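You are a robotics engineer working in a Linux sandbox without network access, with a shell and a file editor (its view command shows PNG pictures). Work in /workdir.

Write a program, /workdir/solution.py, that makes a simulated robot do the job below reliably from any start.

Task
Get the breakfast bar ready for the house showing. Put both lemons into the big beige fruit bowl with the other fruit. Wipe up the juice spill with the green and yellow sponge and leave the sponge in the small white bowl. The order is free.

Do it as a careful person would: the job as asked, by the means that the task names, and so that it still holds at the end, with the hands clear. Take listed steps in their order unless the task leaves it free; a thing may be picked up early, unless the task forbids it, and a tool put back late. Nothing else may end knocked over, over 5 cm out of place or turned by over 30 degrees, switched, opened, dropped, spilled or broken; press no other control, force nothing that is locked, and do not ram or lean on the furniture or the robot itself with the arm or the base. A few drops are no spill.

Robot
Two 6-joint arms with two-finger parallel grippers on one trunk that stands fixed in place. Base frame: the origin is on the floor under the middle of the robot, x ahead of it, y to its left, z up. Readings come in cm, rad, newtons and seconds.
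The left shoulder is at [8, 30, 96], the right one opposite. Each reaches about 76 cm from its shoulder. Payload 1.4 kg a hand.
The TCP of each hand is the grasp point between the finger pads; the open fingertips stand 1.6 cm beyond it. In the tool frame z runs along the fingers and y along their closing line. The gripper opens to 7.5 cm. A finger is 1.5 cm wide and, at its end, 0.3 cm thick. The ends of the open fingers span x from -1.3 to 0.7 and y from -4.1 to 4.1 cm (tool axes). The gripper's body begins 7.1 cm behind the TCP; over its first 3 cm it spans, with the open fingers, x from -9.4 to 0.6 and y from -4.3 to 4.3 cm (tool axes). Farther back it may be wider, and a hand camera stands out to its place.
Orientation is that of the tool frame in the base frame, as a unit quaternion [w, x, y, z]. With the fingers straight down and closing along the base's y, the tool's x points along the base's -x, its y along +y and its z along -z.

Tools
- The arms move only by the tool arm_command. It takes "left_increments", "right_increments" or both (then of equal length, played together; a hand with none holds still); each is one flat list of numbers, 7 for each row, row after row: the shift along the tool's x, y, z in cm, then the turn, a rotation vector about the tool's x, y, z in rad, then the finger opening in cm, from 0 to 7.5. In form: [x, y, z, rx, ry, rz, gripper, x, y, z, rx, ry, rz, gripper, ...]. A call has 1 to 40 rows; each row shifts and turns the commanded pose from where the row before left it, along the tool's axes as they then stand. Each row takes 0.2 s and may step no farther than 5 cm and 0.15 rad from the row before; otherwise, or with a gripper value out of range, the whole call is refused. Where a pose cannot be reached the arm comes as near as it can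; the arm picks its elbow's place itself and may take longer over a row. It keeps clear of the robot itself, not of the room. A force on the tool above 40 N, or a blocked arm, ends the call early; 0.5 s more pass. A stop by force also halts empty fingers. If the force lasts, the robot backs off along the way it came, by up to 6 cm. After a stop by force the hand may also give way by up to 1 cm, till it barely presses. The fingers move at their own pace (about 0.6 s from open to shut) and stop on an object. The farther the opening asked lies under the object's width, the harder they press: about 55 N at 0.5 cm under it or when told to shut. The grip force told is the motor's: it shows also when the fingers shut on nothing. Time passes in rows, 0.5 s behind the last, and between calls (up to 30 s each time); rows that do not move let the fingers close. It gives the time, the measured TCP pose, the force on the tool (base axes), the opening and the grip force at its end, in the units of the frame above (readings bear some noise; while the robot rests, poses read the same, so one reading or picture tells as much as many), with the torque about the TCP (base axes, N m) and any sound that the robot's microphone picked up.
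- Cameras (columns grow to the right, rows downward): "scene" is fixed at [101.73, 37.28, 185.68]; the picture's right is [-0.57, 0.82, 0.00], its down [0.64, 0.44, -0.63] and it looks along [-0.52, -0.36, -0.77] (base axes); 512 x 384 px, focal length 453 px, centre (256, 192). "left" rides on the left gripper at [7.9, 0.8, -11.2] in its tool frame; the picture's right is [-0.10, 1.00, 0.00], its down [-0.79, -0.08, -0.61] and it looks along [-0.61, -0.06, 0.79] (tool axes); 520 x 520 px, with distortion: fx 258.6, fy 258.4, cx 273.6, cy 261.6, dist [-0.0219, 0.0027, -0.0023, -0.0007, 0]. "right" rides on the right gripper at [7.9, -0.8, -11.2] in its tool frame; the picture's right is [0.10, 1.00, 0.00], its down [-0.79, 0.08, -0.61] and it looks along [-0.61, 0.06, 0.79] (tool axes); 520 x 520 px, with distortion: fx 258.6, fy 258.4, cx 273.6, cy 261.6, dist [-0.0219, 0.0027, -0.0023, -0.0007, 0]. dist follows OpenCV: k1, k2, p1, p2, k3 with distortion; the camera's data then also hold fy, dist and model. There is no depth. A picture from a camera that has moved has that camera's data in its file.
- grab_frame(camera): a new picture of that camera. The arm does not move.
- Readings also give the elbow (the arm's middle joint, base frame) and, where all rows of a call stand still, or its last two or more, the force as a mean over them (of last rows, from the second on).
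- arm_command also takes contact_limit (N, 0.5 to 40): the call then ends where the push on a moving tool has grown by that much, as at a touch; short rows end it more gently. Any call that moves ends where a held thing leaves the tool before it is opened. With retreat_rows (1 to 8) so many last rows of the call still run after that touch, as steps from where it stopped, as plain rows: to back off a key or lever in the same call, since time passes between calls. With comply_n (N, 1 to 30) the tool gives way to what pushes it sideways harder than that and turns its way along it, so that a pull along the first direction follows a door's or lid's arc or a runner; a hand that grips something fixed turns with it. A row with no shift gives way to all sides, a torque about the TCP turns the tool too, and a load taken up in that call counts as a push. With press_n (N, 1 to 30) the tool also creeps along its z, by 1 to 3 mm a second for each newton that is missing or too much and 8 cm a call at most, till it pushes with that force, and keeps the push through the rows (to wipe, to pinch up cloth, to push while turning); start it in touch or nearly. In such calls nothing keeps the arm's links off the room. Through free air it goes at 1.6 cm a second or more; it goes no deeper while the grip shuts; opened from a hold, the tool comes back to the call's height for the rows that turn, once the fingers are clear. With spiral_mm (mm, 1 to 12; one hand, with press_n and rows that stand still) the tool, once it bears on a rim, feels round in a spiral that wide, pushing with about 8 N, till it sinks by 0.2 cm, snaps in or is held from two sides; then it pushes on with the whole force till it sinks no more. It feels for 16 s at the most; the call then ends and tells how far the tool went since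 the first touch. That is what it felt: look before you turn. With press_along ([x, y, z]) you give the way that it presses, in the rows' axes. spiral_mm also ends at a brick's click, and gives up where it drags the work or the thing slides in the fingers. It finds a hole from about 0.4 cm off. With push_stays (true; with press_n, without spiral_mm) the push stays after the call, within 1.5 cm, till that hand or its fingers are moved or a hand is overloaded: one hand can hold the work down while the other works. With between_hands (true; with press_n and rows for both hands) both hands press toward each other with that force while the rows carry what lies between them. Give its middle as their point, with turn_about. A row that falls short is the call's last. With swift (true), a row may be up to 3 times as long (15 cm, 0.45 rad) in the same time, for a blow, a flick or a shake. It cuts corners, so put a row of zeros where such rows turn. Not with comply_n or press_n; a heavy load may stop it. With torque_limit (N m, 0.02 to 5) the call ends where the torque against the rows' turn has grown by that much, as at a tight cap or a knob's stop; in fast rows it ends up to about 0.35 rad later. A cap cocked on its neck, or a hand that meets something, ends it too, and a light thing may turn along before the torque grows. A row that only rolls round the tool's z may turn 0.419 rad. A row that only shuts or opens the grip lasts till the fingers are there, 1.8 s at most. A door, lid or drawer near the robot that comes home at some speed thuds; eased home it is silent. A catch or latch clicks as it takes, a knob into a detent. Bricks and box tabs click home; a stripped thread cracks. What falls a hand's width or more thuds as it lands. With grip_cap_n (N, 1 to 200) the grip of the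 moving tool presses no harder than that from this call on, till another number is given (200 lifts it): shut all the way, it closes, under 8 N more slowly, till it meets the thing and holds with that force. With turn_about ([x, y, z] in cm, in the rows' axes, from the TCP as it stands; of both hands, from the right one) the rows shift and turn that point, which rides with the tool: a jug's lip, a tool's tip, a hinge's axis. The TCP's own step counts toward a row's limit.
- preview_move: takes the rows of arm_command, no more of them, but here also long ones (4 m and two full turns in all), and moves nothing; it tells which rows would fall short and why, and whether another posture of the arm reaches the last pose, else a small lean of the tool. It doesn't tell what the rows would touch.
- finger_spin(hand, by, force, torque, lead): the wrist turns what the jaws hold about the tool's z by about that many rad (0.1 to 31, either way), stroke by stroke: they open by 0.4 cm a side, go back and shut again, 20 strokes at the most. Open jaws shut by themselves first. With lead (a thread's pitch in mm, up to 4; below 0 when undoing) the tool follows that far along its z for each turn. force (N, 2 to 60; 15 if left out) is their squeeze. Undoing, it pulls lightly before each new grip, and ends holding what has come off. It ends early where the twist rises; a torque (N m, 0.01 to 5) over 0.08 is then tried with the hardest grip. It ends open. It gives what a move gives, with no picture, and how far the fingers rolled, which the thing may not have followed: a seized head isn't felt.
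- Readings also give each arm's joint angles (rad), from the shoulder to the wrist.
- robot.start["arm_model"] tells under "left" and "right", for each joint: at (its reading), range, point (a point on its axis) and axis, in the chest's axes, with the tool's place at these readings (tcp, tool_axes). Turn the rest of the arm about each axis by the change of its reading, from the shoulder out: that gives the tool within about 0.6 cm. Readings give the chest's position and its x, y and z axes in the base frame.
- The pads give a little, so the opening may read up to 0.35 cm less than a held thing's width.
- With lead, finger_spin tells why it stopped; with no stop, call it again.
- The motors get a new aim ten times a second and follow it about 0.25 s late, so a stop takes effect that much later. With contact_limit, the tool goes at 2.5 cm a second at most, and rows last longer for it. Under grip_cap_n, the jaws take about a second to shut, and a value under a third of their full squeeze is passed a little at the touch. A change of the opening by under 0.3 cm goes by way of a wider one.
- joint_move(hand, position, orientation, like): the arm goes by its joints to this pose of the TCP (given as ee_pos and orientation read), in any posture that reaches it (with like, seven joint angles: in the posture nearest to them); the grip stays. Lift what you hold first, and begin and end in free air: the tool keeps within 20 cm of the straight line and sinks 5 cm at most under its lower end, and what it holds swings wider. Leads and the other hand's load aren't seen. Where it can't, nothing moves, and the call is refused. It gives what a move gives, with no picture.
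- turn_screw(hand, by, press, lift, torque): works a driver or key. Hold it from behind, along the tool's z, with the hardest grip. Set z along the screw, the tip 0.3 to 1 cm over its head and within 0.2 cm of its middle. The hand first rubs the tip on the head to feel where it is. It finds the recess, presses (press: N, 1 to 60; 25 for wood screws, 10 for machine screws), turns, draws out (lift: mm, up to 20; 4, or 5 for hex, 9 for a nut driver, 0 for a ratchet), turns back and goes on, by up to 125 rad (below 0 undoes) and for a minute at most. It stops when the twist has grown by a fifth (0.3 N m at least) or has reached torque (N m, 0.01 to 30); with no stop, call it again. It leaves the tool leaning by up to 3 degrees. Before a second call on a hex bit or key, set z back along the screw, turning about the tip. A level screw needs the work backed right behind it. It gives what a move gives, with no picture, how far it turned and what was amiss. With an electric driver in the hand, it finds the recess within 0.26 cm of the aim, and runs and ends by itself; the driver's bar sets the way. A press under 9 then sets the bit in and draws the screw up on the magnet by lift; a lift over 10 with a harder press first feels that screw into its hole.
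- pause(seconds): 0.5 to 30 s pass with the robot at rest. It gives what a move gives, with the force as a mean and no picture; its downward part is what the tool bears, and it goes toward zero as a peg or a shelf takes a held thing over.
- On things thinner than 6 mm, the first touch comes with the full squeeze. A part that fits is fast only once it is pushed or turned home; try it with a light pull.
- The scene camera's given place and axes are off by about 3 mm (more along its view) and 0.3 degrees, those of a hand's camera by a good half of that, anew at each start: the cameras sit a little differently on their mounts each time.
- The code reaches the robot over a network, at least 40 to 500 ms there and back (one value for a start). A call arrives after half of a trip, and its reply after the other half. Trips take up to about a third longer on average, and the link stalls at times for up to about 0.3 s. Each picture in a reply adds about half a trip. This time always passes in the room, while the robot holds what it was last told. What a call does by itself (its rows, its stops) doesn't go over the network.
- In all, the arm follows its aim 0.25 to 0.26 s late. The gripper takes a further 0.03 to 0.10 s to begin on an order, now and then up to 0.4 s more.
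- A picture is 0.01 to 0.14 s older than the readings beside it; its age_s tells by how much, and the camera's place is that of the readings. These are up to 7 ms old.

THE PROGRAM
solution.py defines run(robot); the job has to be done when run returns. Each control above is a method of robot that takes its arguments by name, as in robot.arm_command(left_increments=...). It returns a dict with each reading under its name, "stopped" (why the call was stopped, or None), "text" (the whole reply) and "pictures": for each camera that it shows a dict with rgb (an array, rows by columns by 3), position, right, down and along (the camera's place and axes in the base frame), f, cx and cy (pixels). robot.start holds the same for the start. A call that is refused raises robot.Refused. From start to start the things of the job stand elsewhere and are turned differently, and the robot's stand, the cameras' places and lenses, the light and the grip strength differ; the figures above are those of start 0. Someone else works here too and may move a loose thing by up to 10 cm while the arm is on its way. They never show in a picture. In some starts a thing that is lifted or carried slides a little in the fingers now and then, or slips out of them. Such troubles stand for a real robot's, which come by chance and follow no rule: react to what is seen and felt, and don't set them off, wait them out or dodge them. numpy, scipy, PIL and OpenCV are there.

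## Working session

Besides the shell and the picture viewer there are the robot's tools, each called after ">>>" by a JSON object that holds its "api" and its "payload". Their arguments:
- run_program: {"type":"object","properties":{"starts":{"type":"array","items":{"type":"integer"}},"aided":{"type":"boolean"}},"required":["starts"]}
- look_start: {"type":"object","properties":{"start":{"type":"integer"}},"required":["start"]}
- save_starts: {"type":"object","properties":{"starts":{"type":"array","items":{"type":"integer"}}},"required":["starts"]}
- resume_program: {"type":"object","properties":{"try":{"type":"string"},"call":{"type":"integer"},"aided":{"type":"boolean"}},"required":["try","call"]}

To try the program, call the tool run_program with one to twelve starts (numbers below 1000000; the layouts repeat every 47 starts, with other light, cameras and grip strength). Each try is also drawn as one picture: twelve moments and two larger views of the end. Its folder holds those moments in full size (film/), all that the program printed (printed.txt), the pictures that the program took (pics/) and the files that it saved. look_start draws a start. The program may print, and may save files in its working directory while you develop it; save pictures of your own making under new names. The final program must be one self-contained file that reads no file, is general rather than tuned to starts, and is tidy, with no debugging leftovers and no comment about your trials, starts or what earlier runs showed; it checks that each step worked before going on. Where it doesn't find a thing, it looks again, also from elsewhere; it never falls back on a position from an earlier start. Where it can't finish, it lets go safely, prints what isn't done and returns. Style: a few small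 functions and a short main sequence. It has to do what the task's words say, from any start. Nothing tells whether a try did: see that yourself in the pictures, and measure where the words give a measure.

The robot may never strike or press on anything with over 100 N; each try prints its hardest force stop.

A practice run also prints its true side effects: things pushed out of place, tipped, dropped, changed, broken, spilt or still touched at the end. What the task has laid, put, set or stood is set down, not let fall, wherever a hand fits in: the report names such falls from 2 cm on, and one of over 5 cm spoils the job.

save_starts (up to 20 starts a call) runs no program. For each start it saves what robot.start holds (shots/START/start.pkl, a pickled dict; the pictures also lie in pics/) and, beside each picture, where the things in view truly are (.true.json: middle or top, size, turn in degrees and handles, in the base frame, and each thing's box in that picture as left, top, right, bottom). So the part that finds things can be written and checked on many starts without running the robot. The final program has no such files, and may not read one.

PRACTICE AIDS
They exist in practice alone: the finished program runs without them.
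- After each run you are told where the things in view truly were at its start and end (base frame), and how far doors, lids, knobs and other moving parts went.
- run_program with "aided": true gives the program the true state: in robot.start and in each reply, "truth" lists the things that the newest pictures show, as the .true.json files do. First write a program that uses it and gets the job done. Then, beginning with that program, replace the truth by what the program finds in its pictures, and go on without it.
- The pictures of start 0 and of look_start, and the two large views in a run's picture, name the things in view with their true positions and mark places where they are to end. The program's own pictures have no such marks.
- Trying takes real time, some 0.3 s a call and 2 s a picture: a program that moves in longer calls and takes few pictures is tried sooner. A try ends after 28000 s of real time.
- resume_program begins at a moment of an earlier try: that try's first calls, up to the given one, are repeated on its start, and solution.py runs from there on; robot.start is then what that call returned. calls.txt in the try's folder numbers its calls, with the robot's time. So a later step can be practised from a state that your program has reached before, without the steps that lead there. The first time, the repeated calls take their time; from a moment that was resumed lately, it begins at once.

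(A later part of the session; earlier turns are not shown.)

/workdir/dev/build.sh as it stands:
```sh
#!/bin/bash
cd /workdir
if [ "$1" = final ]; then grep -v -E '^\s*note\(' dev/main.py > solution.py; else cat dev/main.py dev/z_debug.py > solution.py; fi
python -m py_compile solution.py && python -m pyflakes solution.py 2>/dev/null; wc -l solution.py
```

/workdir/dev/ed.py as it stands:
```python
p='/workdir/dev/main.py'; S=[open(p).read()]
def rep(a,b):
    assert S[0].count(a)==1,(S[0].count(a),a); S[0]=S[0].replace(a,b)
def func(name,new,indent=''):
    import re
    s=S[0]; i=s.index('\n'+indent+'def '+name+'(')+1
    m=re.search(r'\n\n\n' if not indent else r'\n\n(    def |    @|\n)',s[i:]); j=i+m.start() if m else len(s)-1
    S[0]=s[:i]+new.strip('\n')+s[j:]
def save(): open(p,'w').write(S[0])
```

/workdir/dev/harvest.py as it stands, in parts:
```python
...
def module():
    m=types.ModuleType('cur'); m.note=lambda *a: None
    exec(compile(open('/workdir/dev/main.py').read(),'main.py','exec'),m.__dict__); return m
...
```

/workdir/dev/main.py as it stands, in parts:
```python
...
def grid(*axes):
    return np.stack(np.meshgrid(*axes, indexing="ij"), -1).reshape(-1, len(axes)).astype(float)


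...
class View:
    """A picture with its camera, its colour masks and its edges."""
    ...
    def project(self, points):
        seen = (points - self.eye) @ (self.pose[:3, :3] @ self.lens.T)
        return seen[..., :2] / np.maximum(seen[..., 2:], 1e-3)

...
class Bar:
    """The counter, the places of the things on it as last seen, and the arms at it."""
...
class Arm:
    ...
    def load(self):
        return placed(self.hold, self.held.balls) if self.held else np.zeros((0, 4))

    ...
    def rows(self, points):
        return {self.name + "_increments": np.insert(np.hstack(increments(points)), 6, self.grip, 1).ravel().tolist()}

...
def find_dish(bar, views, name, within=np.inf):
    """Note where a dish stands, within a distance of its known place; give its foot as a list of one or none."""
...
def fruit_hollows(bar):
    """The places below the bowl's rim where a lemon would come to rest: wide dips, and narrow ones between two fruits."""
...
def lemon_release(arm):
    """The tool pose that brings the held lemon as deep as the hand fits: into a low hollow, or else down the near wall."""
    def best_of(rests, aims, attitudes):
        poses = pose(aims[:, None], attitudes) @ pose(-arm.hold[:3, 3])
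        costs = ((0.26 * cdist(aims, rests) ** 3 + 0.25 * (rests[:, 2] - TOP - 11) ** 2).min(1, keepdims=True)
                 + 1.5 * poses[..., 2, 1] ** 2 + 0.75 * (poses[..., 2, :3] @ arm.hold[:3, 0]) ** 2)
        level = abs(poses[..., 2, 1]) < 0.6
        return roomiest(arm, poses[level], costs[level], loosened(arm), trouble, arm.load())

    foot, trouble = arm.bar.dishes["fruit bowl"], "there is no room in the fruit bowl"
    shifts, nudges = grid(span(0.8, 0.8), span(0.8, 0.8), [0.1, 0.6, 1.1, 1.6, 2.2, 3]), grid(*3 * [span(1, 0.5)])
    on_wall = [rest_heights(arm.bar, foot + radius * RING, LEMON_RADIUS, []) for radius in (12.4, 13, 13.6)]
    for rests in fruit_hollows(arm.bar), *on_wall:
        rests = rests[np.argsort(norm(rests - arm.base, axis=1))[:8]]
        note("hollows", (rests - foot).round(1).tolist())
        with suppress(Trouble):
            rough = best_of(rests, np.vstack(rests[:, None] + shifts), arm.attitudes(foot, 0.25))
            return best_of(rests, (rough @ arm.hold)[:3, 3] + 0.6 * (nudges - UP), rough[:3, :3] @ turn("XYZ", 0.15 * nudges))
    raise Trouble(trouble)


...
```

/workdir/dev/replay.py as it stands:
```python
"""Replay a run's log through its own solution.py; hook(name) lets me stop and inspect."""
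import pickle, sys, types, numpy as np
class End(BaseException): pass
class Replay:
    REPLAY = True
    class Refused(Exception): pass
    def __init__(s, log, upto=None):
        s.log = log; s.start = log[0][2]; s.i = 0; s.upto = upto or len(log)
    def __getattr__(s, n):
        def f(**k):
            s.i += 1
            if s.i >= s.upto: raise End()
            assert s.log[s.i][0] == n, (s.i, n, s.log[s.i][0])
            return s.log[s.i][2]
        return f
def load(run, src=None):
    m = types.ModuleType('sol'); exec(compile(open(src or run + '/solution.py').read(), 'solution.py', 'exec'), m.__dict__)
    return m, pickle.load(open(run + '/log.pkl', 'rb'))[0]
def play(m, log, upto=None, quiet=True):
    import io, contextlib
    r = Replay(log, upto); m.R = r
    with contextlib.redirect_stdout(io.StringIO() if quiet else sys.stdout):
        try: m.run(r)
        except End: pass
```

>>> {"api": "run_program", "payload": {"starts": [893090,58041,365562,712140,949537,58043]}}

```text
start 893090: the program ran to its end; ended at 412 s after 269 calls; force stops 0; side effects: none; picture: runs/061_start893090/film.png
truly, at the start (base frame, cm): lemon middle [60.2, 28.7, 96.2], turned 63.0 degrees; fruit bowl middle [72.0, -4.0, 100.5], turned 90.0 degrees; lemon middle [69.5, 26.8, 95.8], turned 140.0 degrees; sponge middle [50.4, -33.6, 94.1]; cereal bowl middle [57.4, -52.1, 95.9], turned -46.0 degrees; side plate middle [66.0, 26.0, 93.5], turned 90.0 degrees; orange middle [67.8, 5.1, 101.6], turned -53.0 degrees; orange middle [64.2, -10.5, 101.8], turned 22.0 degrees; apple middle [64.3, -1.3, 100.0], turned -152.0 degrees; orange middle [70.9, 0.4, 97.7], turned 90.0 degrees
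truly, at the end (base frame, cm): lemon middle [60.3, 1.2, 104.8], turned 19.0 degrees; fruit bowl middle [72.0, -4.0, 100.5], turned 90.0 degrees; lemon middle [63.4, 6.0, 106.3], turned 79.0 degrees; sponge middle [57.4, -52.2, 96.5]; cereal bowl middle [57.4, -52.1, 95.9], turned -46.0 degrees; side plate middle [66.0, 26.0, 93.5], turned 90.0 degrees; orange middle [64.2, -10.5, 101.7], turned 22.0 degrees

start 58041: the program ran to its end; ended at 420 s after 267 calls; force stops 0; side effects: none; picture: runs/061_start58041/film.png
truly, at the start (base frame, cm): lemon middle [60.2, 28.7, 96.2], turned 63.0 degrees; fruit bowl middle [72.0, -4.0, 100.5], turned 90.0 degrees; lemon middle [69.5, 26.8, 95.8], turned 140.0 degrees; sponge middle [50.4, -33.6, 94.1]; cereal bowl middle [57.4, -52.1, 95.9], turned -46.0 degrees; side plate middle [66.0, 26.0, 93.5], turned 90.0 degrees; orange middle [67.8, 5.1, 101.6], turned -53.0 degrees; orange middle [64.2, -10.5, 101.8], turned 22.0 degrees; apple middle [64.3, -1.3, 100.0], turned -152.0 degrees; orange middle [70.9, 0.4, 97.7], turned 90.0 degrees
truly, at the end (base frame, cm): lemon middle [62.0, 2.9, 104.7], turned 59.0 degrees; fruit bowl middle [72.0, -4.0, 100.5], turned 90.0 degrees; lemon middle [67.4, 8.7, 106.5], turned 87.0 degrees; sponge middle [57.7, -52.2, 96.6]; cereal bowl middle [57.4, -52.1, 95.9], turned -47.0 degrees; side plate middle [66.0, 26.0, 93.5], turned 90.0 degrees; orange middle [64.1, -10.5, 101.7], turned 22.0 degrees

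start 365562: the program ran to its end; ended at 406 s after 261 calls; force stops 0; side effects: none; picture: runs/061_start365562/film.png
truly, at the start (base frame, cm): lemon middle [60.2, 28.7, 96.2], turned 63.0 degrees; fruit bowl middle [72.0, -4.0, 100.5], turned 90.0 degrees; lemon middle [69.5, 26.8, 95.8], turned 140.0 degrees; sponge middle [50.4, -33.6, 94.1]; cereal bowl middle [57.4, -52.1, 95.9], turned -46.0 degrees; side plate middle [66.0, 26.0, 93.5], turned 90.0 degrees; orange middle [67.8, 5.1, 101.6], turned -53.0 degrees; orange middle [64.2, -10.5, 101.8], turned 22.0 degrees; apple middle [64.3, -1.3, 100.0], turned -152.0 degrees; orange middle [70.9, 0.4, 97.7], turned 90.0 degrees
truly, at the end (base frame, cm): lemon middle [61.6, 3.0, 104.6], turned 64.0 degrees; fruit bowl middle [72.0, -4.0, 100.5], turned 90.0 degrees; lemon middle [67.7, 8.7, 106.5], turned 95.0 degrees; sponge middle [57.4, -52.1, 96.5]; cereal bowl middle [57.4, -52.1, 95.9], turned -47.0 degrees; side plate middle [66.0, 26.0, 93.5], turned 90.0 degrees; orange middle [64.2, -10.5, 101.7], turned 21.0 degrees

start 712140: the program ran to its end; ended at 406 s after 257 calls; force stops 0; side effects: none; picture: runs/061_start712140/film.png
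truly, at the start (base frame, cm): lemon middle [60.2, 28.7, 96.2], turned 63.0 degrees; fruit bowl middle [72.0, -4.0, 100.5], turned 90.0 degrees; lemon middle [69.5, 26.8, 95.8], turned 140.0 degrees; sponge middle [50.4, -33.6, 94.1]; cereal bowl middle [57.4, -52.1, 95.9], turned -46.0 degrees; side plate middle [66.0, 26.0, 93.5], turned 90.0 degrees; orange middle [67.8, 5.1, 101.6], turned -53.0 degrees; orange middle [64.2, -10.5, 101.8], turned 22.0 degrees; apple middle [64.3, -1.3, 100.0], turned -152.0 degrees; orange middle [70.9, 0.4, 97.7], turned 90.0 degrees
truly, at the end (base frame, cm): lemon middle [61.8, 3.1, 104.7], turned 54.0 degrees; fruit bowl middle [72.0, -4.0, 100.5], turned 90.0 degrees; lemon middle [67.7, 8.7, 106.6], turned 95.0 degrees; sponge middle [57.5, -52.2, 96.5]; cereal bowl middle [57.4, -52.1, 95.9], turned -47.0 degrees; orange middle [64.2, -10.5, 101.7], turned 21.0 degrees; side plate middle [66.0, 26.0, 93.5], turned 90.0 degrees

start 949537: the program ran to its end; ended at 490 s after 262 calls; force stops 0; side effects: lemon was let fall 2 cm into its place; lemon was let fall 4 cm into its place; picture: runs/061_start949537/film.png
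truly, at the start (base frame, cm): lemon middle [60.2, 28.7, 96.2], turned 63.0 degrees; fruit bowl middle [72.0, -4.0, 100.5], turned 90.0 degrees; lemon middle [69.5, 26.8, 95.8], turned 140.0 degrees; sponge middle [50.4, -33.6, 94.1]; cereal bowl middle [57.4, -52.1, 95.9], turned -46.0 degrees; side plate middle [66.0, 26.0, 93.5], turned 90.0 degrees; orange middle [67.8, 5.1, 101.6], turned -53.0 degrees; orange middle [64.2, -10.5, 101.8], turned 22.0 degrees; apple middle [64.3, -1.3, 100.0], turned -152.0 degrees; orange middle [70.9, 0.4, 97.7], turned 90.0 degrees
truly, at the end (base frame, cm): lemon middle [61.5, 3.2, 104.5], turned 63.0 degrees; fruit bowl middle [72.0, -4.0, 100.5], turned 90.0 degrees; lemon middle [60.1, -5.0, 103.5], turned 68.0 degrees; sponge middle [57.5, -52.1, 96.5]; cereal bowl middle [57.4, -52.1, 95.9], turned -47.0 degrees; orange middle [64.2, -10.6, 101.7], turned 21.0 degrees; side plate middle [66.0, 26.0, 93.5], turned 90.0 degrees

start 58043: the program ran to its end; ended at 470 s after 286 calls; force stops 0; side effects: none; picture: runs/061_start58043/film.png
truly, at the start (base frame, cm): lemon middle [60.2, 33.7, 96.2], turned 63.0 degrees; fruit bowl middle [72.0, 1.0, 100.5], turned 90.0 degrees; lemon middle [69.5, 31.8, 95.8], turned 140.0 degrees; sponge middle [58.0, -23.0, 94.1]; cereal bowl middle [61.7, -41.5, 95.9], turned -122.0 degrees; orange middle [64.2, -5.5, 101.8], turned 22.0 degrees; side plate middle [66.0, 31.0, 93.5], turned 90.0 degrees; orange middle [68.5, -1.5, 97.5], turned 132.0 degrees; apple middle [72.9, -6.9, 99.6], turned -100.0 degrees; apple middle [64.3, 3.7, 100.0], turned -152.0 degrees
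truly, at the end (base frame, cm): lemon middle [61.8, 8.0, 104.8], turned 62.0 degrees; fruit bowl middle [72.0, 1.0, 100.5], turned 90.0 degrees; lemon middle [60.3, -0.2, 103.4], turned 28.0 degrees; sponge middle [61.7, -41.5, 96.5]; cereal bowl middle [61.7, -41.5, 95.9], turned -122.0 degrees; side plate middle [66.0, 31.0, 93.5], turned 90.0 degrees
```

```bash
cd /workdir; for d in runs/061_*; do echo $d $(grep -E "Trouble|NOT DONE|left over" $d/printed.txt|tr '\n' ';') hollows=$(grep -c hollows $d/printed.txt); done; grep -E "hollows|plan |ball lemon|hold " runs/061_start949537/printed.txt | cut -c1-220; python dev/endview.py 061
```

```text
runs/061_start365562 left over 0 0 0; hollows=2
runs/061_start58041 left over 0 0 0; hollows=2
runs/061_start58043 left over 0 48 44; left over 0 7 0; hollows=2
runs/061_start712140 left over 0 8 0; hollows=2
runs/061_start893090 left over 0 0 0; hollows=3
runs/061_start949537 left over 0 59 0; hollows=3
    ball lemon [60.  29.  96.1] 0.57
    ball lemon [69.5 27.  96.1] 0.52
    ball lemon [60.  29.  96.1] 0.62
    ball lemon [69.5 27.  96.1] 0.58
    plan 0.19 0.59 [60.09 28.77 95.91] y [0.08 0.99 0.08] z [ 0.81 -0.02 -0.58] gap 0.63
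    hollows [[-10.5, 6.8, 11.4], [-11.5, -2.0, 10.2], [2.0, 10.2, 8.4], [1.2, 5.8, 11.3], [0.2, -0.3, 10.2], [-2.8, -11.5, 10.7], [10.2, -0.3, 8.3], [8.0, -6.2, 8.2]]
    plan 4.01 9.87 [ 62.22   2.16 105.74] y [0.24 0.96 0.11] z [ 0.89 -0.18 -0.42] gap -0.4
    plan 3.99 8.97 [ 62.51   2.74 105.74] y [0.4  0.91 0.11] z [ 0.84 -0.32 -0.43] gap -0.29
    hold [-0.26 -0.   -0.25] [-0.04 -0.2  -0.1 ]
    ball lemon [ 61.79   3.4  105.64] 0.43
    ball lemon [69.5 27.  96.1] 0.58
    plan 2.25 5.29 [68.99 26.44 95.91] y [-0.58  0.73 -0.35] z [ 0.77  0.35 -0.54] gap -0.01
    hollows [[-11.5, -2.0, 10.2], [2.0, 10.2, 8.4], [1.2, 5.8, 11.3], [0.2, -0.3, 10.2], [-2.8, -11.5, 10.7], [10.2, -0.3, 8.3], [8.0, -6.2, 8.2]]
    hollows [[-10.7, 6.2, 11.3], [-11.5, 4.7, 11.3], [-9.8, 7.5, 11.3], [-12.0, 3.2, 11.3], [-8.8, 8.8, 11.3], [-12.3, 1.6, 11.3], [-7.5, 9.8, 11.3], [-12.4, 0.0, 11.3]]
    plan 7.88 13.26 [ 59.06  -4.58 106.35] y [ 0.35  0.91 -0.22] z [ 0.8  -0.41 -0.43] gap -0.34
    plan 5.64 10.53 [ 59.66  -3.98 106.05] y [ 0.35  0.91 -0.22] z [ 0.8  -0.41 -0.43] gap -0.28
    ball lemon [ 60.19  -5.   104.22] 0.5
    ball lemon [ 62.19   3.   104.86] 0.41
    plan 5.59 5.63 [ 50.28 -33.41  95.01] y [0.98 0.18 0.06] z [ 0.18 -0.75 -0.64] gap 0.89
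    hold [ 0.92 -0.    0.53] [ 0.87 -0.25  0.52]
    plan 1.01 1.01 [ 57.57 -52.12  97.46] y [0.39 0.92 0.  ] z [ 0.66 -0.28 -0.7 ] gap 1.0
```

View /tmp/m.png

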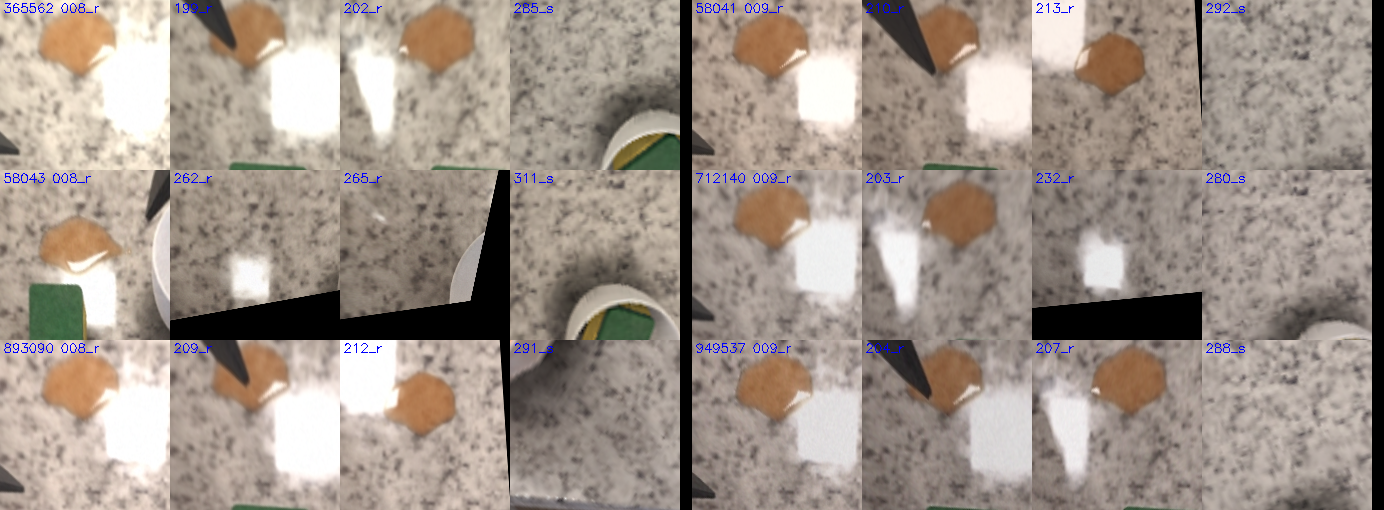

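```bash
cd /workdir/dev; cat > /tmp/e.py <<'E'
from ed import *
rep('for rests in fruit_hollows(arm.bar), *on_wall:','for rests in [fruit_hollows(arm.bar), *on_wall]:')
save()
E
PYTHONPATH=. python /tmp/e.py; cd ..; dev/build.sh final; cp solution.py dev/old/final_062.py; cp dev/main.py dev/old/main_062.py; grep -n -E "note\(|open\(|pickle|truth|imwrite|__import__" solution.py; grep -n "print(" solution.py; sed -n '/^def lemon_release/,/^def zigzag/p' solution.py; awk '{ if (length($0)>130) print FILENAME": "FNR": "length($0) }' solution.py; grep -n "#" solution.py | cut -c1-170
```

```text
1202 solution.py
1185:            print("Trouble:", trouble)
1202:        print("Done:" if done else "NOT DONE:", part)
def lemon_release(arm):
    """The tool pose that brings the held lemon as deep as the hand fits: into a low hollow, or else down the near wall."""
    def best_of(rests, aims, attitudes):
        poses = pose(aims[:, None], attitudes) @ pose(-arm.hold[:3, 3])
        costs = ((0.26 * cdist(aims, rests) ** 3 + 0.25 * (rests[:, 2] - TOP - 11) ** 2).min(1, keepdims=True)
                 + 1.5 * poses[..., 2, 1] ** 2 + 0.75 * (poses[..., 2, :3] @ arm.hold[:3, 0]) ** 2)
        level = abs(poses[..., 2, 1]) < 0.6
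        return roomiest(arm, poses[level], costs[level], loosened(arm), trouble, arm.load())

    foot, trouble = arm.bar.dishes["fruit bowl"], "there is no room in the fruit bowl"
    shifts, nudges = grid(span(0.8, 0.8), span(0.8, 0.8), [0.1, 0.6, 1.1, 1.6, 2.2, 3]), grid(*3 * [span(1, 0.5)])
    on_wall = [rest_heights(arm.bar, foot + radius * RING, LEMON_RADIUS, []) for radius in (12.4, 13, 13.6)]
    for rests in [fruit_hollows(arm.bar), *on_wall]:
        rests = rests[np.argsort(norm(rests - arm.base, axis=1))[:8]]
        with suppress(Trouble):
            rough = best_of(rests, np.vstack(rests[:, None] + shifts), arm.attitudes(foot, 0.25))
            return best_of(rests, (rough @ arm.hold)[:3, 3] + 0.6 * (nudges - UP), rough[:3, :3] @ turn("XYZ", 0.15 * nudges))
    raise Trouble(trouble)


def zigzag(arm, hold, heading):
22:# The bar's height and the sizes of the things; a dish is its wall as (radius, height).
30:FRUIT_GIVE = 0.3  # how far the fruit in the bowl may be nudged
33:POOR_HOLD = 4  # the cost of a wipe that misses a good part of the spill
35:# The arm's joints are base, shoulder, elbow, wrist pitch, wrist yaw and roll.
57:# ---------------------------------------------------------------- geometry
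131:# What is picked up: its half sizes, points of its skin, balls that fill it, and the opening asked to hold it.
190:# ---------------------------------------------------------------- pictures
309:# ---------------------------------------------------------------- the bar
326:        self.laid = []  # where lemons were let go in the fruit bowl, the last one first
327:        self.wiped = []  # the spill as it was before each wipe
328:        self.floor = TOP + 7  # the hands stay above this till the bar has been surveyed
380:# ---------------------------------------------------------------- the arms
389:        self.errors = np.zeros(18)  # joint offsets, base shift, camera shift on its mount, present joint play
392:        self.held = self.hold = self.taken_at = None  # a shape, its pose in the tool frame, the grasp's pose
614:# ---------------------------------------------------------------- finding things
662:    if norm(foot - known) > 2 or (len(views) > 2 and name != "fruit bowl"):  # few views or a wavy rim blur small shifts
709:    sight = unit(middle - views[0].eye) * (len(views) == 1)  # a single view tells little about depth
850:# ---------------------------------------------------------------- planning
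911:    sway = 1.4 if len(arm.bar.wiped) < 2 else 0  # room for the fingers to stray, given up for a stubborn rest
983:# ---------------------------------------------------------------- taking and setting down
1100:# ---------------------------------------------------------------- the job
1101:# Each step looks at how things stand, and either says that it is done or does one round of work.
```

>>> {"api": "run_program", "payload": {"starts": [572089,979190,443994,744695,245154,102099,395888,651246,677464,270848,220282,26484]}}

```text
start 572089: the program ran to its end; ended at 408 s after 258 calls; force stops 0; side effects: none; picture: runs/062_start572089/film.png
truly, at the start (base frame, cm): lemon middle [45.2, 43.7, 96.2], turned 63.0 degrees; fruit bowl middle [57.0, 11.0, 100.5], turned 90.0 degrees; lemon middle [54.5, 41.8, 95.8], turned 140.0 degrees; sponge middle [43.0, -13.0, 94.1]; cereal bowl middle [45.9, -40.7, 95.9], turned -175.0 degrees; side plate middle [51.0, 41.0, 93.5], turned 90.0 degrees; orange middle [52.8, 20.1, 101.6], turned -53.0 degrees; apple middle [49.3, 13.7, 100.0], turned -152.0 degrees; orange middle [55.9, 15.4, 97.7], turned 90.0 degrees
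truly, at the end (base frame, cm): lemon middle [46.5, 18.4, 104.2], turned 43.0 degrees; fruit bowl middle [57.0, 11.0, 100.5], turned 90.0 degrees; lemon middle [56.8, 11.1, 102.4], turned 94.0 degrees; sponge middle [46.0, -40.7, 96.6]; cereal bowl middle [45.9, -40.7, 95.9], turned -175.0 degrees; side plate middle [51.0, 41.0, 93.5], turned 90.0 degrees; orange middle [53.0, 20.2, 101.6], turned -51.0 degrees; apple middle [49.3, 13.8, 100.0], turned -152.0 degrees; orange middle [56.0, 15.4, 97.7], turned 90.0 degrees; orange middle [49.2, 4.5, 101.8], turned 22.0 degrees; orange middle [53.5, 8.5, 97.5], turned 132.0 degrees; apple middle [63.0, 16.3, 99.4], turned -50.0 degrees; orange middle [60.8, 9.4, 97.6], turned 166.0 degrees; apple middle [57.9, 3.1, 99.6], turned -101.0 degrees
Done: both lemons in the fruit bowl
Done: spill wiped up
Done: sponge in the small bowl
Done: hands clear

start 979190: the program ran to its end; ended at 448 s after 260 calls; force stops 0; side effects: none; picture: runs/062_start979190/film.png
truly, at the start (base frame, cm): lemon middle [45.2, 33.7, 96.2], turned 63.0 degrees; fruit bowl middle [57.0, 1.0, 100.5], turned 90.0 degrees; lemon middle [54.5, 31.8, 95.8], turned 140.0 degrees; sponge middle [39.2, -23.2, 94.1]; cereal bowl middle [54.9, -41.5, 95.9], turned 29.0 degrees; side plate middle [51.0, 31.0, 93.5], turned 90.0 degrees; orange middle [52.8, 10.1, 101.6], turned -53.0 degrees
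truly, at the end (base frame, cm): lemon middle [46.7, 8.5, 104.1], turned 46.0 degrees; fruit bowl middle [57.0, 1.0, 100.5], turned 90.0 degrees; lemon middle [45.0, -0.6, 103.1], turned 172.0 degrees; sponge middle [55.0, -41.5, 96.5]; cereal bowl middle [54.9, -41.5, 95.9], turned 29.0 degrees; side plate middle [51.0, 31.0, 93.5], turned 90.0 degrees; orange middle [53.1, 10.3, 101.6], turned -49.0 degrees; orange middle [49.3, -5.6, 101.7], turned 21.0 degrees; apple middle [49.5, 3.8, 100.0], turned -153.0 degrees; apple middle [58.0, -6.9, 99.6], turned -101.0 degrees; orange middle [56.0, 5.4, 97.7], turned 89.0 degrees; orange middle [53.5, -1.5, 97.5], turned 132.0 degrees
Done: both lemons in the fruit bowl
Done: spill wiped up
Done: sponge in the small bowl
Done: hands clear

start 443994: the program ran to its end; ended at 471 s after 266 calls; force stops 0; side effects: lemon was let fall 2 cm into its place; picture: runs/062_start443994/film.png
truly, at the start (base frame, cm): lemon middle [55.2, 38.7, 96.2], turned 63.0 degrees; fruit bowl middle [67.0, 6.0, 100.5], turned 90.0 degrees; lemon middle [64.5, 36.8, 95.8], turned 140.0 degrees; sponge middle [52.4, -19.4, 94.1]; cereal bowl middle [50.7, -41.9, 95.9], turned 9.0 degrees; side plate middle [61.0, 36.0, 93.5], turned 90.0 degrees; orange middle [59.2, -0.5, 101.8], turned 22.0 degrees
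truly, at the end (base frame, cm): lemon middle [56.7, 13.5, 104.4], turned 48.0 degrees; fruit bowl middle [67.0, 6.0, 100.5], turned 90.0 degrees; lemon middle [54.9, 4.5, 103.1], turned 123.0 degrees; sponge middle [50.8, -41.8, 96.5]; cereal bowl middle [50.7, -41.9, 95.9], turned 9.0 degrees; side plate middle [61.0, 36.0, 93.5], turned 90.0 degrees; orange middle [63.1, 15.2, 101.6], turned -50.0 degrees; apple middle [59.4, 8.8, 100.0], turned -152.0 degrees
Done: both lemons in the fruit bowl
Done: spill wiped up
Done: sponge in the small bowl
Done: hands clear

start 744695: the program ran to its end; ended at 584 s after 325 calls; force stops 0; side effects: none; picture: runs/062_start744695/film.png
truly, at the start (base frame, cm): lemon middle [55.2, 43.7, 96.2], turned 63.0 degrees; fruit bowl middle [67.0, 11.0, 100.5], turned 90.0 degrees; lemon middle [64.5, 41.8, 95.8], turned 140.0 degrees; sponge middle [52.6, -16.7, 94.1]; cereal bowl middle [59.0, -36.7, 95.9], turned 77.0 degrees; side plate middle [61.0, 41.0, 93.5], turned 90.0 degrees
truly, at the end (base frame, cm): lemon middle [54.9, 9.4, 103.0], turned 53.0 degrees; fruit bowl middle [67.0, 11.0, 100.5], turned 90.0 degrees; lemon middle [57.2, 18.0, 104.7], turned 72.0 degrees; sponge middle [59.2, -36.6, 96.5]; cereal bowl middle [59.0, -36.7, 95.9], turned 77.0 degrees; side plate middle [61.0, 41.0, 93.5], turned 90.0 degrees; orange middle [63.0, 20.2, 101.6], turned -52.0 degrees; apple middle [59.4, 13.8, 100.0], turned -152.0 degrees; orange middle [66.0, 15.4, 97.7], turned 89.0 degrees; orange middle [59.2, 4.4, 101.8], turned 21.0 degrees
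Trouble: the spill cannot be reached with this hold
Done: both lemons in the fruit bowl
Done: spill wiped up
Done: sponge in the small bowl
Done: hands clear

start 245154: the program ran to its end; ended at 448 s after 262 calls; force stops 0; side effects: lemon was let fall 3 cm into its place; picture: runs/062_start245154/film.png
truly, at the start (base frame, cm): lemon middle [55.2, 38.7, 96.2], turned 63.0 degrees; fruit bowl middle [67.0, 6.0, 100.5], turned 90.0 degrees; lemon middle [64.5, 36.8, 95.8], turned 140.0 degrees; sponge middle [46.5, -19.4, 94.1]; cereal bowl middle [48.4, -38.2, 95.9], turned 13.0 degrees; side plate middle [61.0, 36.0, 93.5], turned 90.0 degrees; orange middle [59.2, -0.5, 101.8], turned 22.0 degrees
truly, at the end (base frame, cm): lemon middle [56.6, 13.4, 104.4], turned 57.0 degrees; fruit bowl middle [67.0, 6.0, 100.5], turned 90.0 degrees; lemon middle [54.9, 4.4, 103.1], turned 123.0 degrees; sponge middle [48.4, -38.1, 96.5]; cereal bowl middle [48.4, -38.2, 95.9], turned 13.0 degrees; side plate middle [61.0, 36.0, 93.5], turned 90.0 degrees; orange middle [62.9, 15.1, 101.6], turned -52.0 degrees; apple middle [59.4, 8.8, 100.0], turned -151.0 degrees
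Done: both lemons in the fruit bowl
Done: spill wiped up
Done: sponge in the small bowl
Done: hands clear

start 102099: the program ran to its end; ended at 387 s after 250 calls; force stops 0; side effects: none; picture: runs/062_start102099/film.png
truly, at the start (base frame, cm): lemon middle [45.2, 33.7, 96.2], turned 63.0 degrees; fruit bowl middle [57.0, 1.0, 100.5], turned 90.0 degrees; lemon middle [54.5, 31.8, 95.8], turned 140.0 degrees; sponge middle [40.8, -24.9, 94.1]; cereal bowl middle [54.3, -41.3, 95.9], turned -69.0 degrees; side plate middle [51.0, 31.0, 93.5], turned 90.0 degrees; orange middle [52.8, 10.1, 101.6], turned -53.0 degrees
truly, at the end (base frame, cm): lemon middle [46.5, 8.4, 104.2], turned 21.0 degrees; fruit bowl middle [57.0, 1.0, 100.5], turned 90.0 degrees; lemon middle [57.3, 1.5, 102.5], turned -23.0 degrees; sponge middle [54.6, -41.3, 96.6]; cereal bowl middle [54.3, -41.3, 95.9], turned -69.0 degrees; side plate middle [51.0, 31.0, 93.5], turned 90.0 degrees; orange middle [53.0, 10.2, 101.6], turned -52.0 degrees; orange middle [49.2, -5.5, 101.8], turned 22.0 degrees; apple middle [49.4, 3.8, 100.0], turned -152.0 degrees; apple middle [57.9, -6.9, 99.6], turned -100.0 degrees; orange middle [56.0, 5.4, 97.7], turned 90.0 degrees; orange middle [53.5, -1.5, 97.5], turned 132.0 degrees
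Done: both lemons in the fruit bowl
Done: spill wiped up
Done: sponge in the small bowl
Done: hands clear

start 395888: the program ran to its end; ended at 461 s after 272 calls; force stops 0; side effects: none; picture: runs/062_start395888/film.png
truly, at the start (base frame, cm): lemon middle [55.2, 38.7, 96.2], turned 63.0 degrees; fruit bowl middle [67.0, 6.0, 100.5], turned 90.0 degrees; lemon middle [64.5, 36.8, 95.8], turned 140.0 degrees; sponge middle [53.7, -19.4, 94.1]; cereal bowl middle [53.5, -34.0, 95.9], turned 97.0 degrees; side plate middle [61.0, 36.0, 93.5], turned 90.0 degrees; orange middle [59.2, -0.5, 101.8], turned 22.0 degrees
truly, at the end (base frame, cm): lemon middle [56.7, 13.4, 104.3], turned 49.0 degrees; fruit bowl middle [67.0, 6.0, 100.5], turned 90.0 degrees; lemon middle [55.1, 4.7, 103.1], turned 97.0 degrees; sponge middle [53.7, -33.7, 96.6]; cereal bowl middle [53.5, -34.0, 95.9], turned 97.0 degrees; side plate middle [61.0, 36.0, 93.5], turned 90.0 degrees; orange middle [63.1, 15.3, 101.6], turned -49.0 degrees; apple middle [59.5, 8.8, 100.0], turned -154.0 degrees
Done: both lemons in the fruit bowl
Done: spill wiped up
Done: sponge in the small bowl
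Done: hands clear

start 651246: the program ran to its end; ended at 428 s after 259 calls; force stops 0; side effects: none; picture: runs/062_start651246/film.png
truly, at the start (base frame, cm): lemon middle [55.2, 33.7, 96.2], turned 63.0 degrees; fruit bowl middle [67.0, 1.0, 100.5], turned 90.0 degrees; lemon middle [64.5, 31.8, 95.8], turned 140.0 degrees; sponge middle [53.9, -24.8, 94.1]; cereal bowl middle [51.9, -38.6, 95.9], turned -12.0 degrees; side plate middle [61.0, 31.0, 93.5], turned 90.0 degrees; orange middle [59.2, -5.5, 101.8], turned 22.0 degrees; orange middle [62.8, 10.1, 101.6], turned -53.0 degrees; apple middle [59.3, 3.7, 100.0], turned -152.0 degrees; orange middle [65.9, 5.4, 97.7], turned 90.0 degrees; orange middle [63.5, -1.5, 97.5], turned 132.0 degrees
truly, at the end (base frame, cm): lemon middle [56.7, 8.5, 103.9], turned 60.0 degrees; fruit bowl middle [67.0, 1.0, 100.5], turned 90.0 degrees; lemon middle [55.6, -0.1, 103.0], turned 65.0 degrees; sponge middle [52.1, -38.7, 96.5]; cereal bowl middle [51.9, -38.6, 95.9], turned -12.0 degrees; side plate middle [61.0, 31.0, 93.5], turned 90.0 degrees; orange middle [63.6, 10.3, 101.6], turned -47.0 degrees; orange middle [59.3, -5.7, 101.8], turned 21.0 degrees
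Done: both lemons in the fruit bowl
Done: spill wiped up
Done: sponge in the small bowl
Done: hands clear

start 677464: the program ran to its end; ended at 531 s after 264 calls; force stops 0; side effects: none; picture: runs/062_start677464/film.png
truly, at the start (base frame, cm): lemon middle [55.2, 43.7, 96.2], turned 63.0 degrees; fruit bowl middle [67.0, 11.0, 100.5], turned 90.0 degrees; lemon middle [64.5, 41.8, 95.8], turned 140.0 degrees; sponge middle [50.2, -23.1, 94.1]; cereal bowl middle [58.9, -42.7, 95.9], turned -134.0 degrees; side plate middle [61.0, 41.0, 93.5], turned 90.0 degrees
truly, at the end (base frame, cm): lemon middle [54.9, 9.6, 103.1], turned 51.0 degrees; fruit bowl middle [67.0, 11.0, 100.5], turned 90.0 degrees; lemon middle [56.8, 18.4, 104.5], turned 90.0 degrees; sponge middle [59.0, -42.6, 96.5]; cereal bowl middle [58.9, -42.7, 95.9], turned -134.0 degrees; side plate middle [61.0, 41.0, 93.5], turned 90.0 degrees; orange middle [63.0, 20.2, 101.6], turned -52.0 degrees; apple middle [59.4, 13.8, 100.0], turned -152.0 degrees; orange middle [66.0, 15.4, 97.7], turned 90.0 degrees; orange middle [59.2, 4.4, 101.8], turned 22.0 degrees
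Done: both lemons in the fruit bowl
Done: spill wiped up
Done: sponge in the small bowl
Done: hands clear

start 270848: the program ran to its end; ended at 424 s after 267 calls; force stops 0; side effects: lemon was let fall 2 cm into its place; picture: runs/062_start270848/film.png
truly, at the start (base frame, cm): lemon middle [55.2, 38.7, 96.2], turned 63.0 degrees; fruit bowl middle [67.0, 6.0, 100.5], turned 90.0 degrees; lemon middle [64.5, 36.8, 95.8], turned 140.0 degrees; sponge middle [55.1, -19.4, 94.1]; cereal bowl middle [50.4, -43.6, 95.9], turned -33.0 degrees; side plate middle [61.0, 36.0, 93.5], turned 90.0 degrees; orange middle [59.2, -0.5, 101.8], turned 22.0 degrees
truly, at the end (base frame, cm): lemon middle [56.7, 13.6, 104.4], turned 49.0 degrees; fruit bowl middle [67.0, 6.0, 100.5], turned 90.0 degrees; lemon middle [55.0, 4.7, 102.9], turned 131.0 degrees; sponge middle [50.5, -43.7, 96.6]; cereal bowl middle [50.4, -43.6, 95.9], turned -33.0 degrees; side plate middle [61.0, 36.0, 93.5], turned 90.0 degrees; orange middle [63.1, 15.3, 101.6], turned -49.0 degrees; apple middle [59.5, 8.8, 100.0], turned -153.0 degrees
Done: both lemons in the fruit bowl
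Done: spill wiped up
Done: sponge in the small bowl
Done: hands clear

start 220282: the program ran to its end; ended at 445 s after 287 calls; force stops 0; side effects: none; picture: runs/062_start220282/film.png
truly, at the start (base frame, cm): lemon middle [55.2, 43.7, 96.2], turned 63.0 degrees; fruit bowl middle [67.0, 11.0, 100.5], turned 90.0 degrees; lemon middle [64.5, 41.8, 95.8], turned 140.0 degrees; sponge middle [54.7, -13.3, 94.1]; cereal bowl middle [55.3, -32.1, 95.9], turned 49.0 degrees; side plate middle [61.0, 41.0, 93.5], turned 90.0 degrees
truly, at the end (base frame, cm): lemon middle [56.7, 18.8, 104.2], turned 47.0 degrees; fruit bowl middle [67.0, 11.0, 100.5], turned 90.0 degrees; lemon middle [54.9, 9.5, 103.0], turned 127.0 degrees; sponge middle [55.5, -32.5, 96.6]; cereal bowl middle [55.3, -32.1, 95.9], turned 49.0 degrees; side plate middle [61.0, 41.0, 93.5], turned 90.0 degrees; orange middle [63.2, 20.2, 101.6], turned -49.0 degrees; apple middle [59.5, 13.8, 100.0], turned -154.0 degrees; orange middle [66.0, 15.4, 97.7], turned 88.0 degrees; orange middle [59.2, 4.4, 101.7], turned 22.0 degrees
Done: both lemons in the fruit bowl
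Done: spill wiped up
Done: sponge in the small bowl
Done: hands clear

start 26484: the program ran to its end; ended at 460 s after 260 calls; force stops 0; side effects: none; picture: runs/062_start26484/film.png
truly, at the start (base frame, cm): lemon middle [55.2, 33.7, 96.2], turned 63.0 degrees; fruit bowl middle [67.0, 1.0, 100.5], turned 90.0 degrees; lemon middle [64.5, 31.8, 95.8], turned 140.0 degrees; sponge middle [49.7, -23.5, 94.1]; cereal bowl middle [62.8, -45.9, 95.9], turned 119.0 degrees; side plate middle [61.0, 31.0, 93.5], turned 90.0 degrees; orange middle [59.2, -5.5, 101.8], turned 22.0 degrees; orange middle [62.8, 10.1, 101.6], turned -53.0 degrees; apple middle [59.3, 3.7, 100.0], turned -152.0 degrees; orange middle [65.9, 5.4, 97.7], turned 90.0 degrees; orange middle [63.5, -1.5, 97.5], turned 132.0 degrees
truly, at the end (base frame, cm): lemon middle [56.7, 8.1, 104.7], turned 65.0 degrees; fruit bowl middle [67.0, 1.0, 100.5], turned 90.0 degrees; lemon middle [55.1, -0.2, 103.3], turned 90.0 degrees; sponge middle [63.0, -46.1, 96.5]; cereal bowl middle [62.8, -45.9, 95.9], turned 119.0 degrees; side plate middle [61.0, 31.0, 93.5], turned 90.0 degrees; orange middle [63.0, 10.2, 101.6], turned -51.0 degrees; orange middle [59.2, -5.6, 101.8], turned 21.0 degrees
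Done: both lemons in the fruit bowl
Done: spill wiped up
Done: sponge in the small bowl
Done: hands clear
```

```bash
cd /workdir; python dev/endview.py 062; cat dev/endview.py
```

```text
"""Top-down crops of the spill's place: first good picture, and the last two good ones."""
import sys,glob,json,os; sys.path.insert(0,'/workdir/dev')
from harvest import *
import cv2
m=module(); rows=[]
def pic(f):
    p=json.load(open(f)); p['rgb']=cv2.imread(f[:-4]+'png')[...,::-1].copy(); return p
class Cam(m.View):
    def __init__(s,p):
        f=p['f']; s.lens=np.array([[f,0,p['cx']],[0,f,p['cy']],[0,0,1]]); s.pose=m.pose(p['position'],np.array([p['right'],p['down'],p['along']]).T)
for d in sorted(sum([glob.glob(f'/workdir/runs/{a}*') for a in sys.argv[1:]],[])):
    fs=sorted(glob.glob(d+'/pics/*.json')); b=m.Bar.__new__(m.Bar); b.dishes={}; b.fruit=np.zeros((0,4))
    m.find_dish(b,[m.View(pic([f for f in fs if 'scene' in f][0]))],'fruit bowl'); c=b.dishes['fruit bowl']+[-1,-26,0]
    ring=c+6*m.RING[::4]; good={'scene':[],'hand':[]}
    for f in fs:
        v=Cam(json.load(open(f))); px=v.project(ring)
        if 'scene' in f: good['scene'].append(f)
        elif not b.hides(v.eye,c+0.7*(ring-c)).any() and (px>5).all() and (px<[515,260]).all() and m.unit(v.eye-c)[2]>0.55: good['hand'].append(f)
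    ims=[]
    for f in (good['hand'][0],good['hand'][-2],good['hand'][-1],good['scene'][-1]):
        p=pic(f)
        if 'scene' in f: p['rgb']=cv2.imread(sorted(glob.glob(d+'/film/*'))[-1])[...,::-1].copy()
        v=m.View(p); n=170; g=m.grid(np.linspace(12,-12,n),np.linspace(12,-12,n),[0]).reshape(n,n,3)+c
        im=cv2.remap(v.rgb,v.project(g).astype(np.float32),None,cv2.INTER_LINEAR)
        cv2.putText(im,(d.split('start')[-1]+' ' if not ims else '')+os.path.basename(f)[:5],(3,12),0,0.42,(0,0,255)); ims.append(im)
    rows.append(np.hstack(ims+[np.zeros((n,12,3),np.uint8)]))
rows+=[0*rows[0]]*(len(rows)%2)
cv2.imwrite('/tmp/m.png',np.vstack([np.hstack(rows[i:i+2]) for i in range(0,len(rows),2)])[...,::-1])
```

View /tmp/m.png

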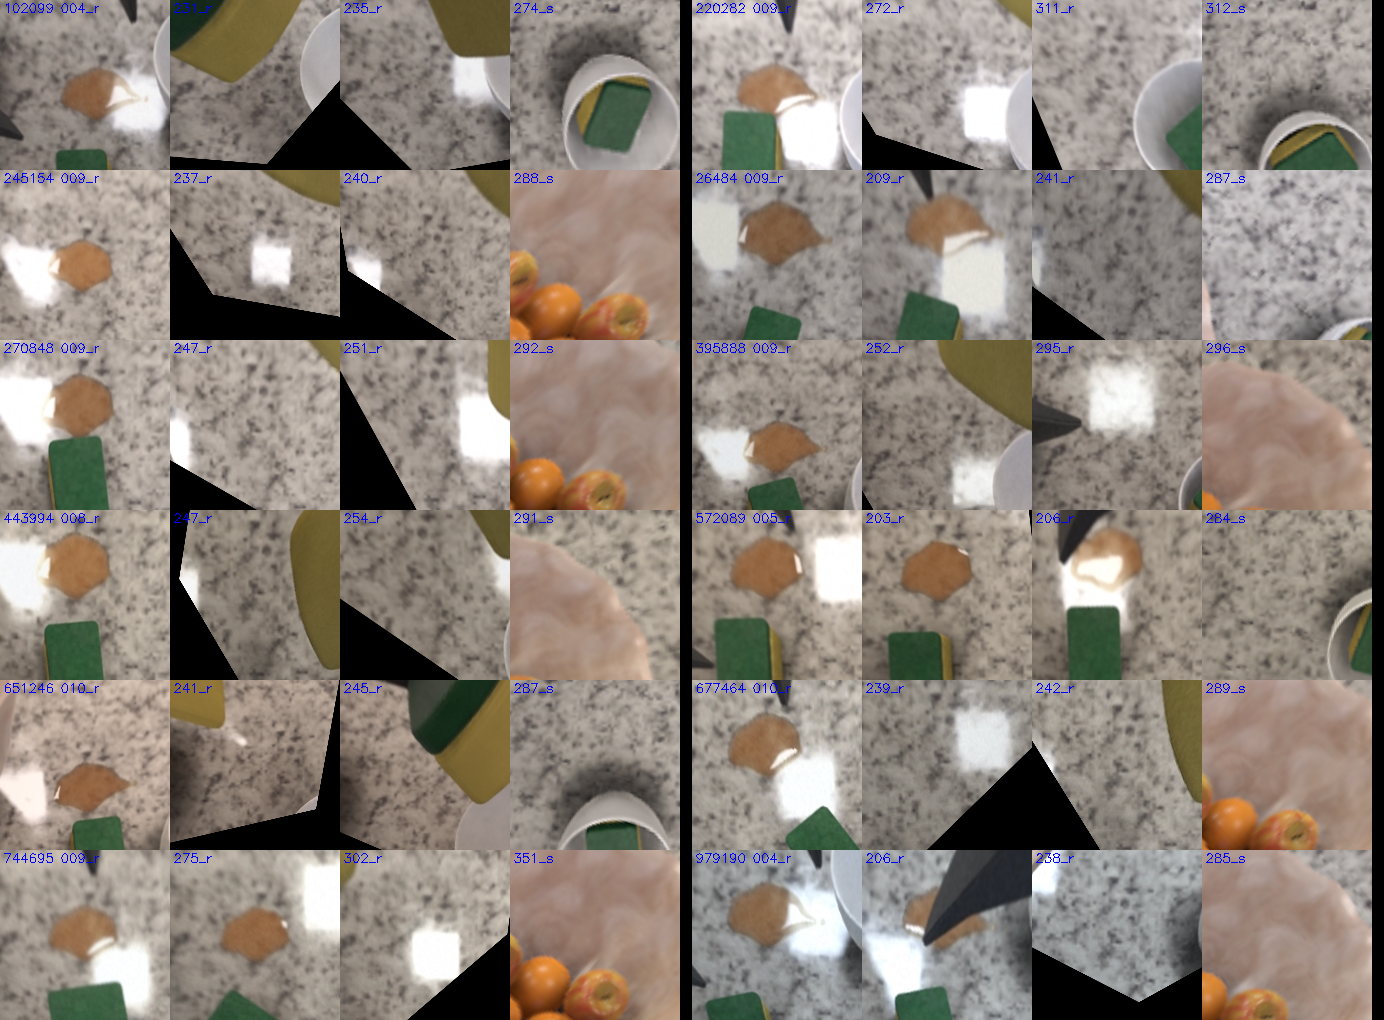

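View /workdir/runs/062_start245154/film.png

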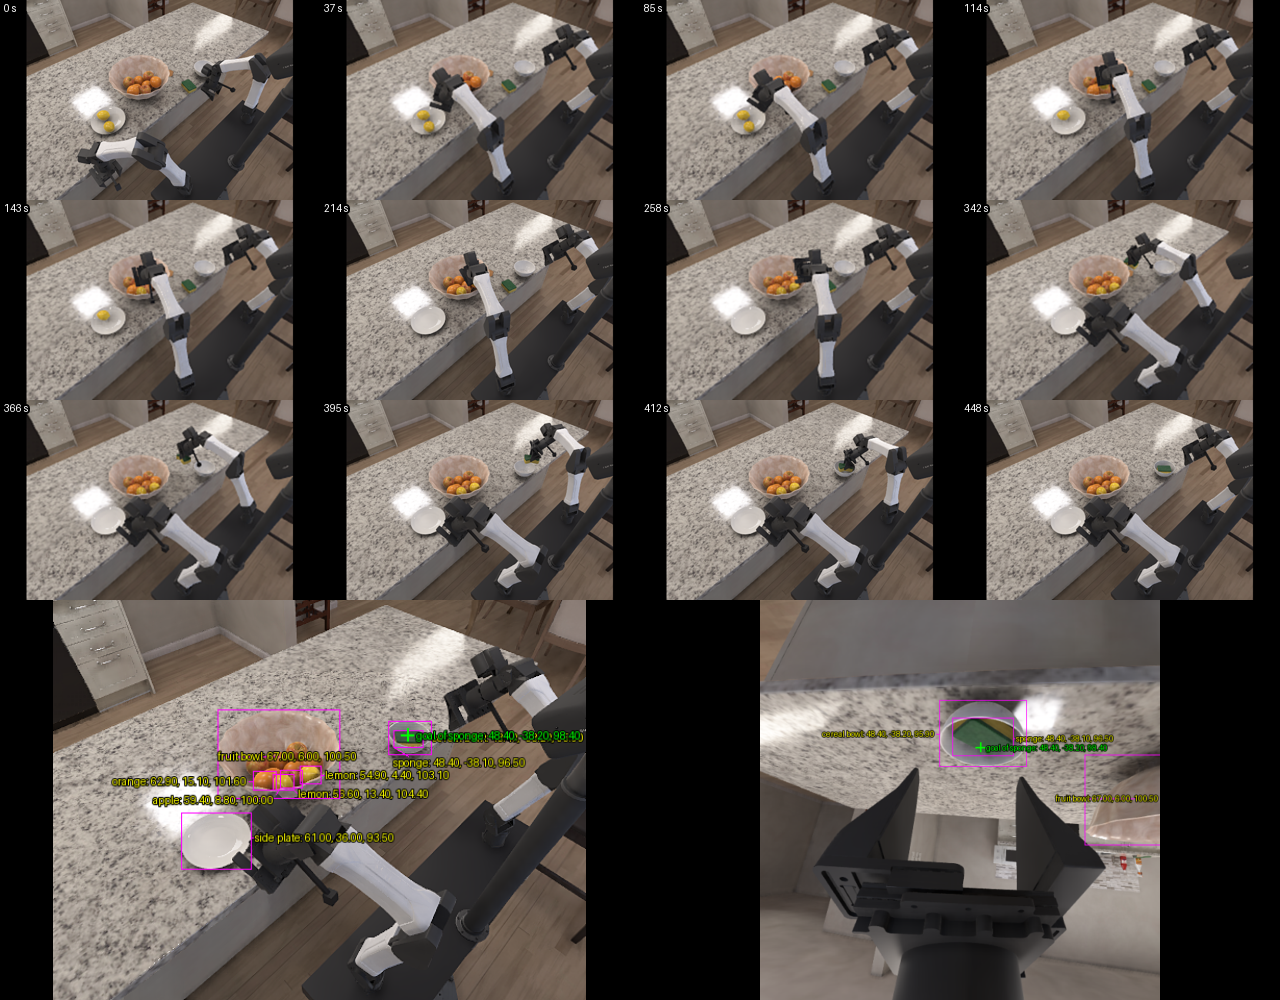

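```bash
cd /workdir; cat > /tmp/ev2.py <<'E'
import sys,glob,json,os; sys.path.insert(0,'/workdir/dev')
from harvest import *
import cv2
m=module(); rows=[]
def pic(f):
    p=json.load(open(f)); p['rgb']=cv2.imread(f[:-4]+'png')[...,::-1].copy(); return p
for d in sorted(sum([glob.glob(f'/workdir/runs/{a}*') for a in sys.argv[1:]],[])):
    fs=sorted(glob.glob(d+'/pics/*scene*.json')); b=m.Bar.__new__(m.Bar); b.dishes={}; b.fruit=np.zeros((0,4))
    m.find_dish(b,[m.View(pic(fs[0]))],'fruit bowl'); c=b.dishes['fruit bowl']+[-1,-26,0]; ims=[]
    for f in (fs[2],fs[-1]):
        v=m.View(pic(f)); n=190; g=m.grid(np.linspace(16,-16,n),np.linspace(16,-16,n),[0]).reshape(n,n,3)+c
        im=cv2.remap(v.rgb,v.project(g).astype(np.float32),None,cv2.INTER_LINEAR)
        cv2.putText(im,(d.split('/')[-1].replace('_start',' ')+' ' if not ims else '')+os.path.basename(f)[:3],(3,12),0,0.45,(0,0,255)); ims.append(im)
    rows.append(np.hstack(ims+[np.zeros((n,10,3),np.uint8)]))
rows+=[0*rows[0]]*(-len(rows)%4)
cv2.imwrite('/tmp/m.png',np.vstack([np.hstack(rows[i:i+4]) for i in range(0,len(rows),4)])[...,::-1])
E
python /tmp/ev2.py 062 061 060
```

```text
(no output)
```

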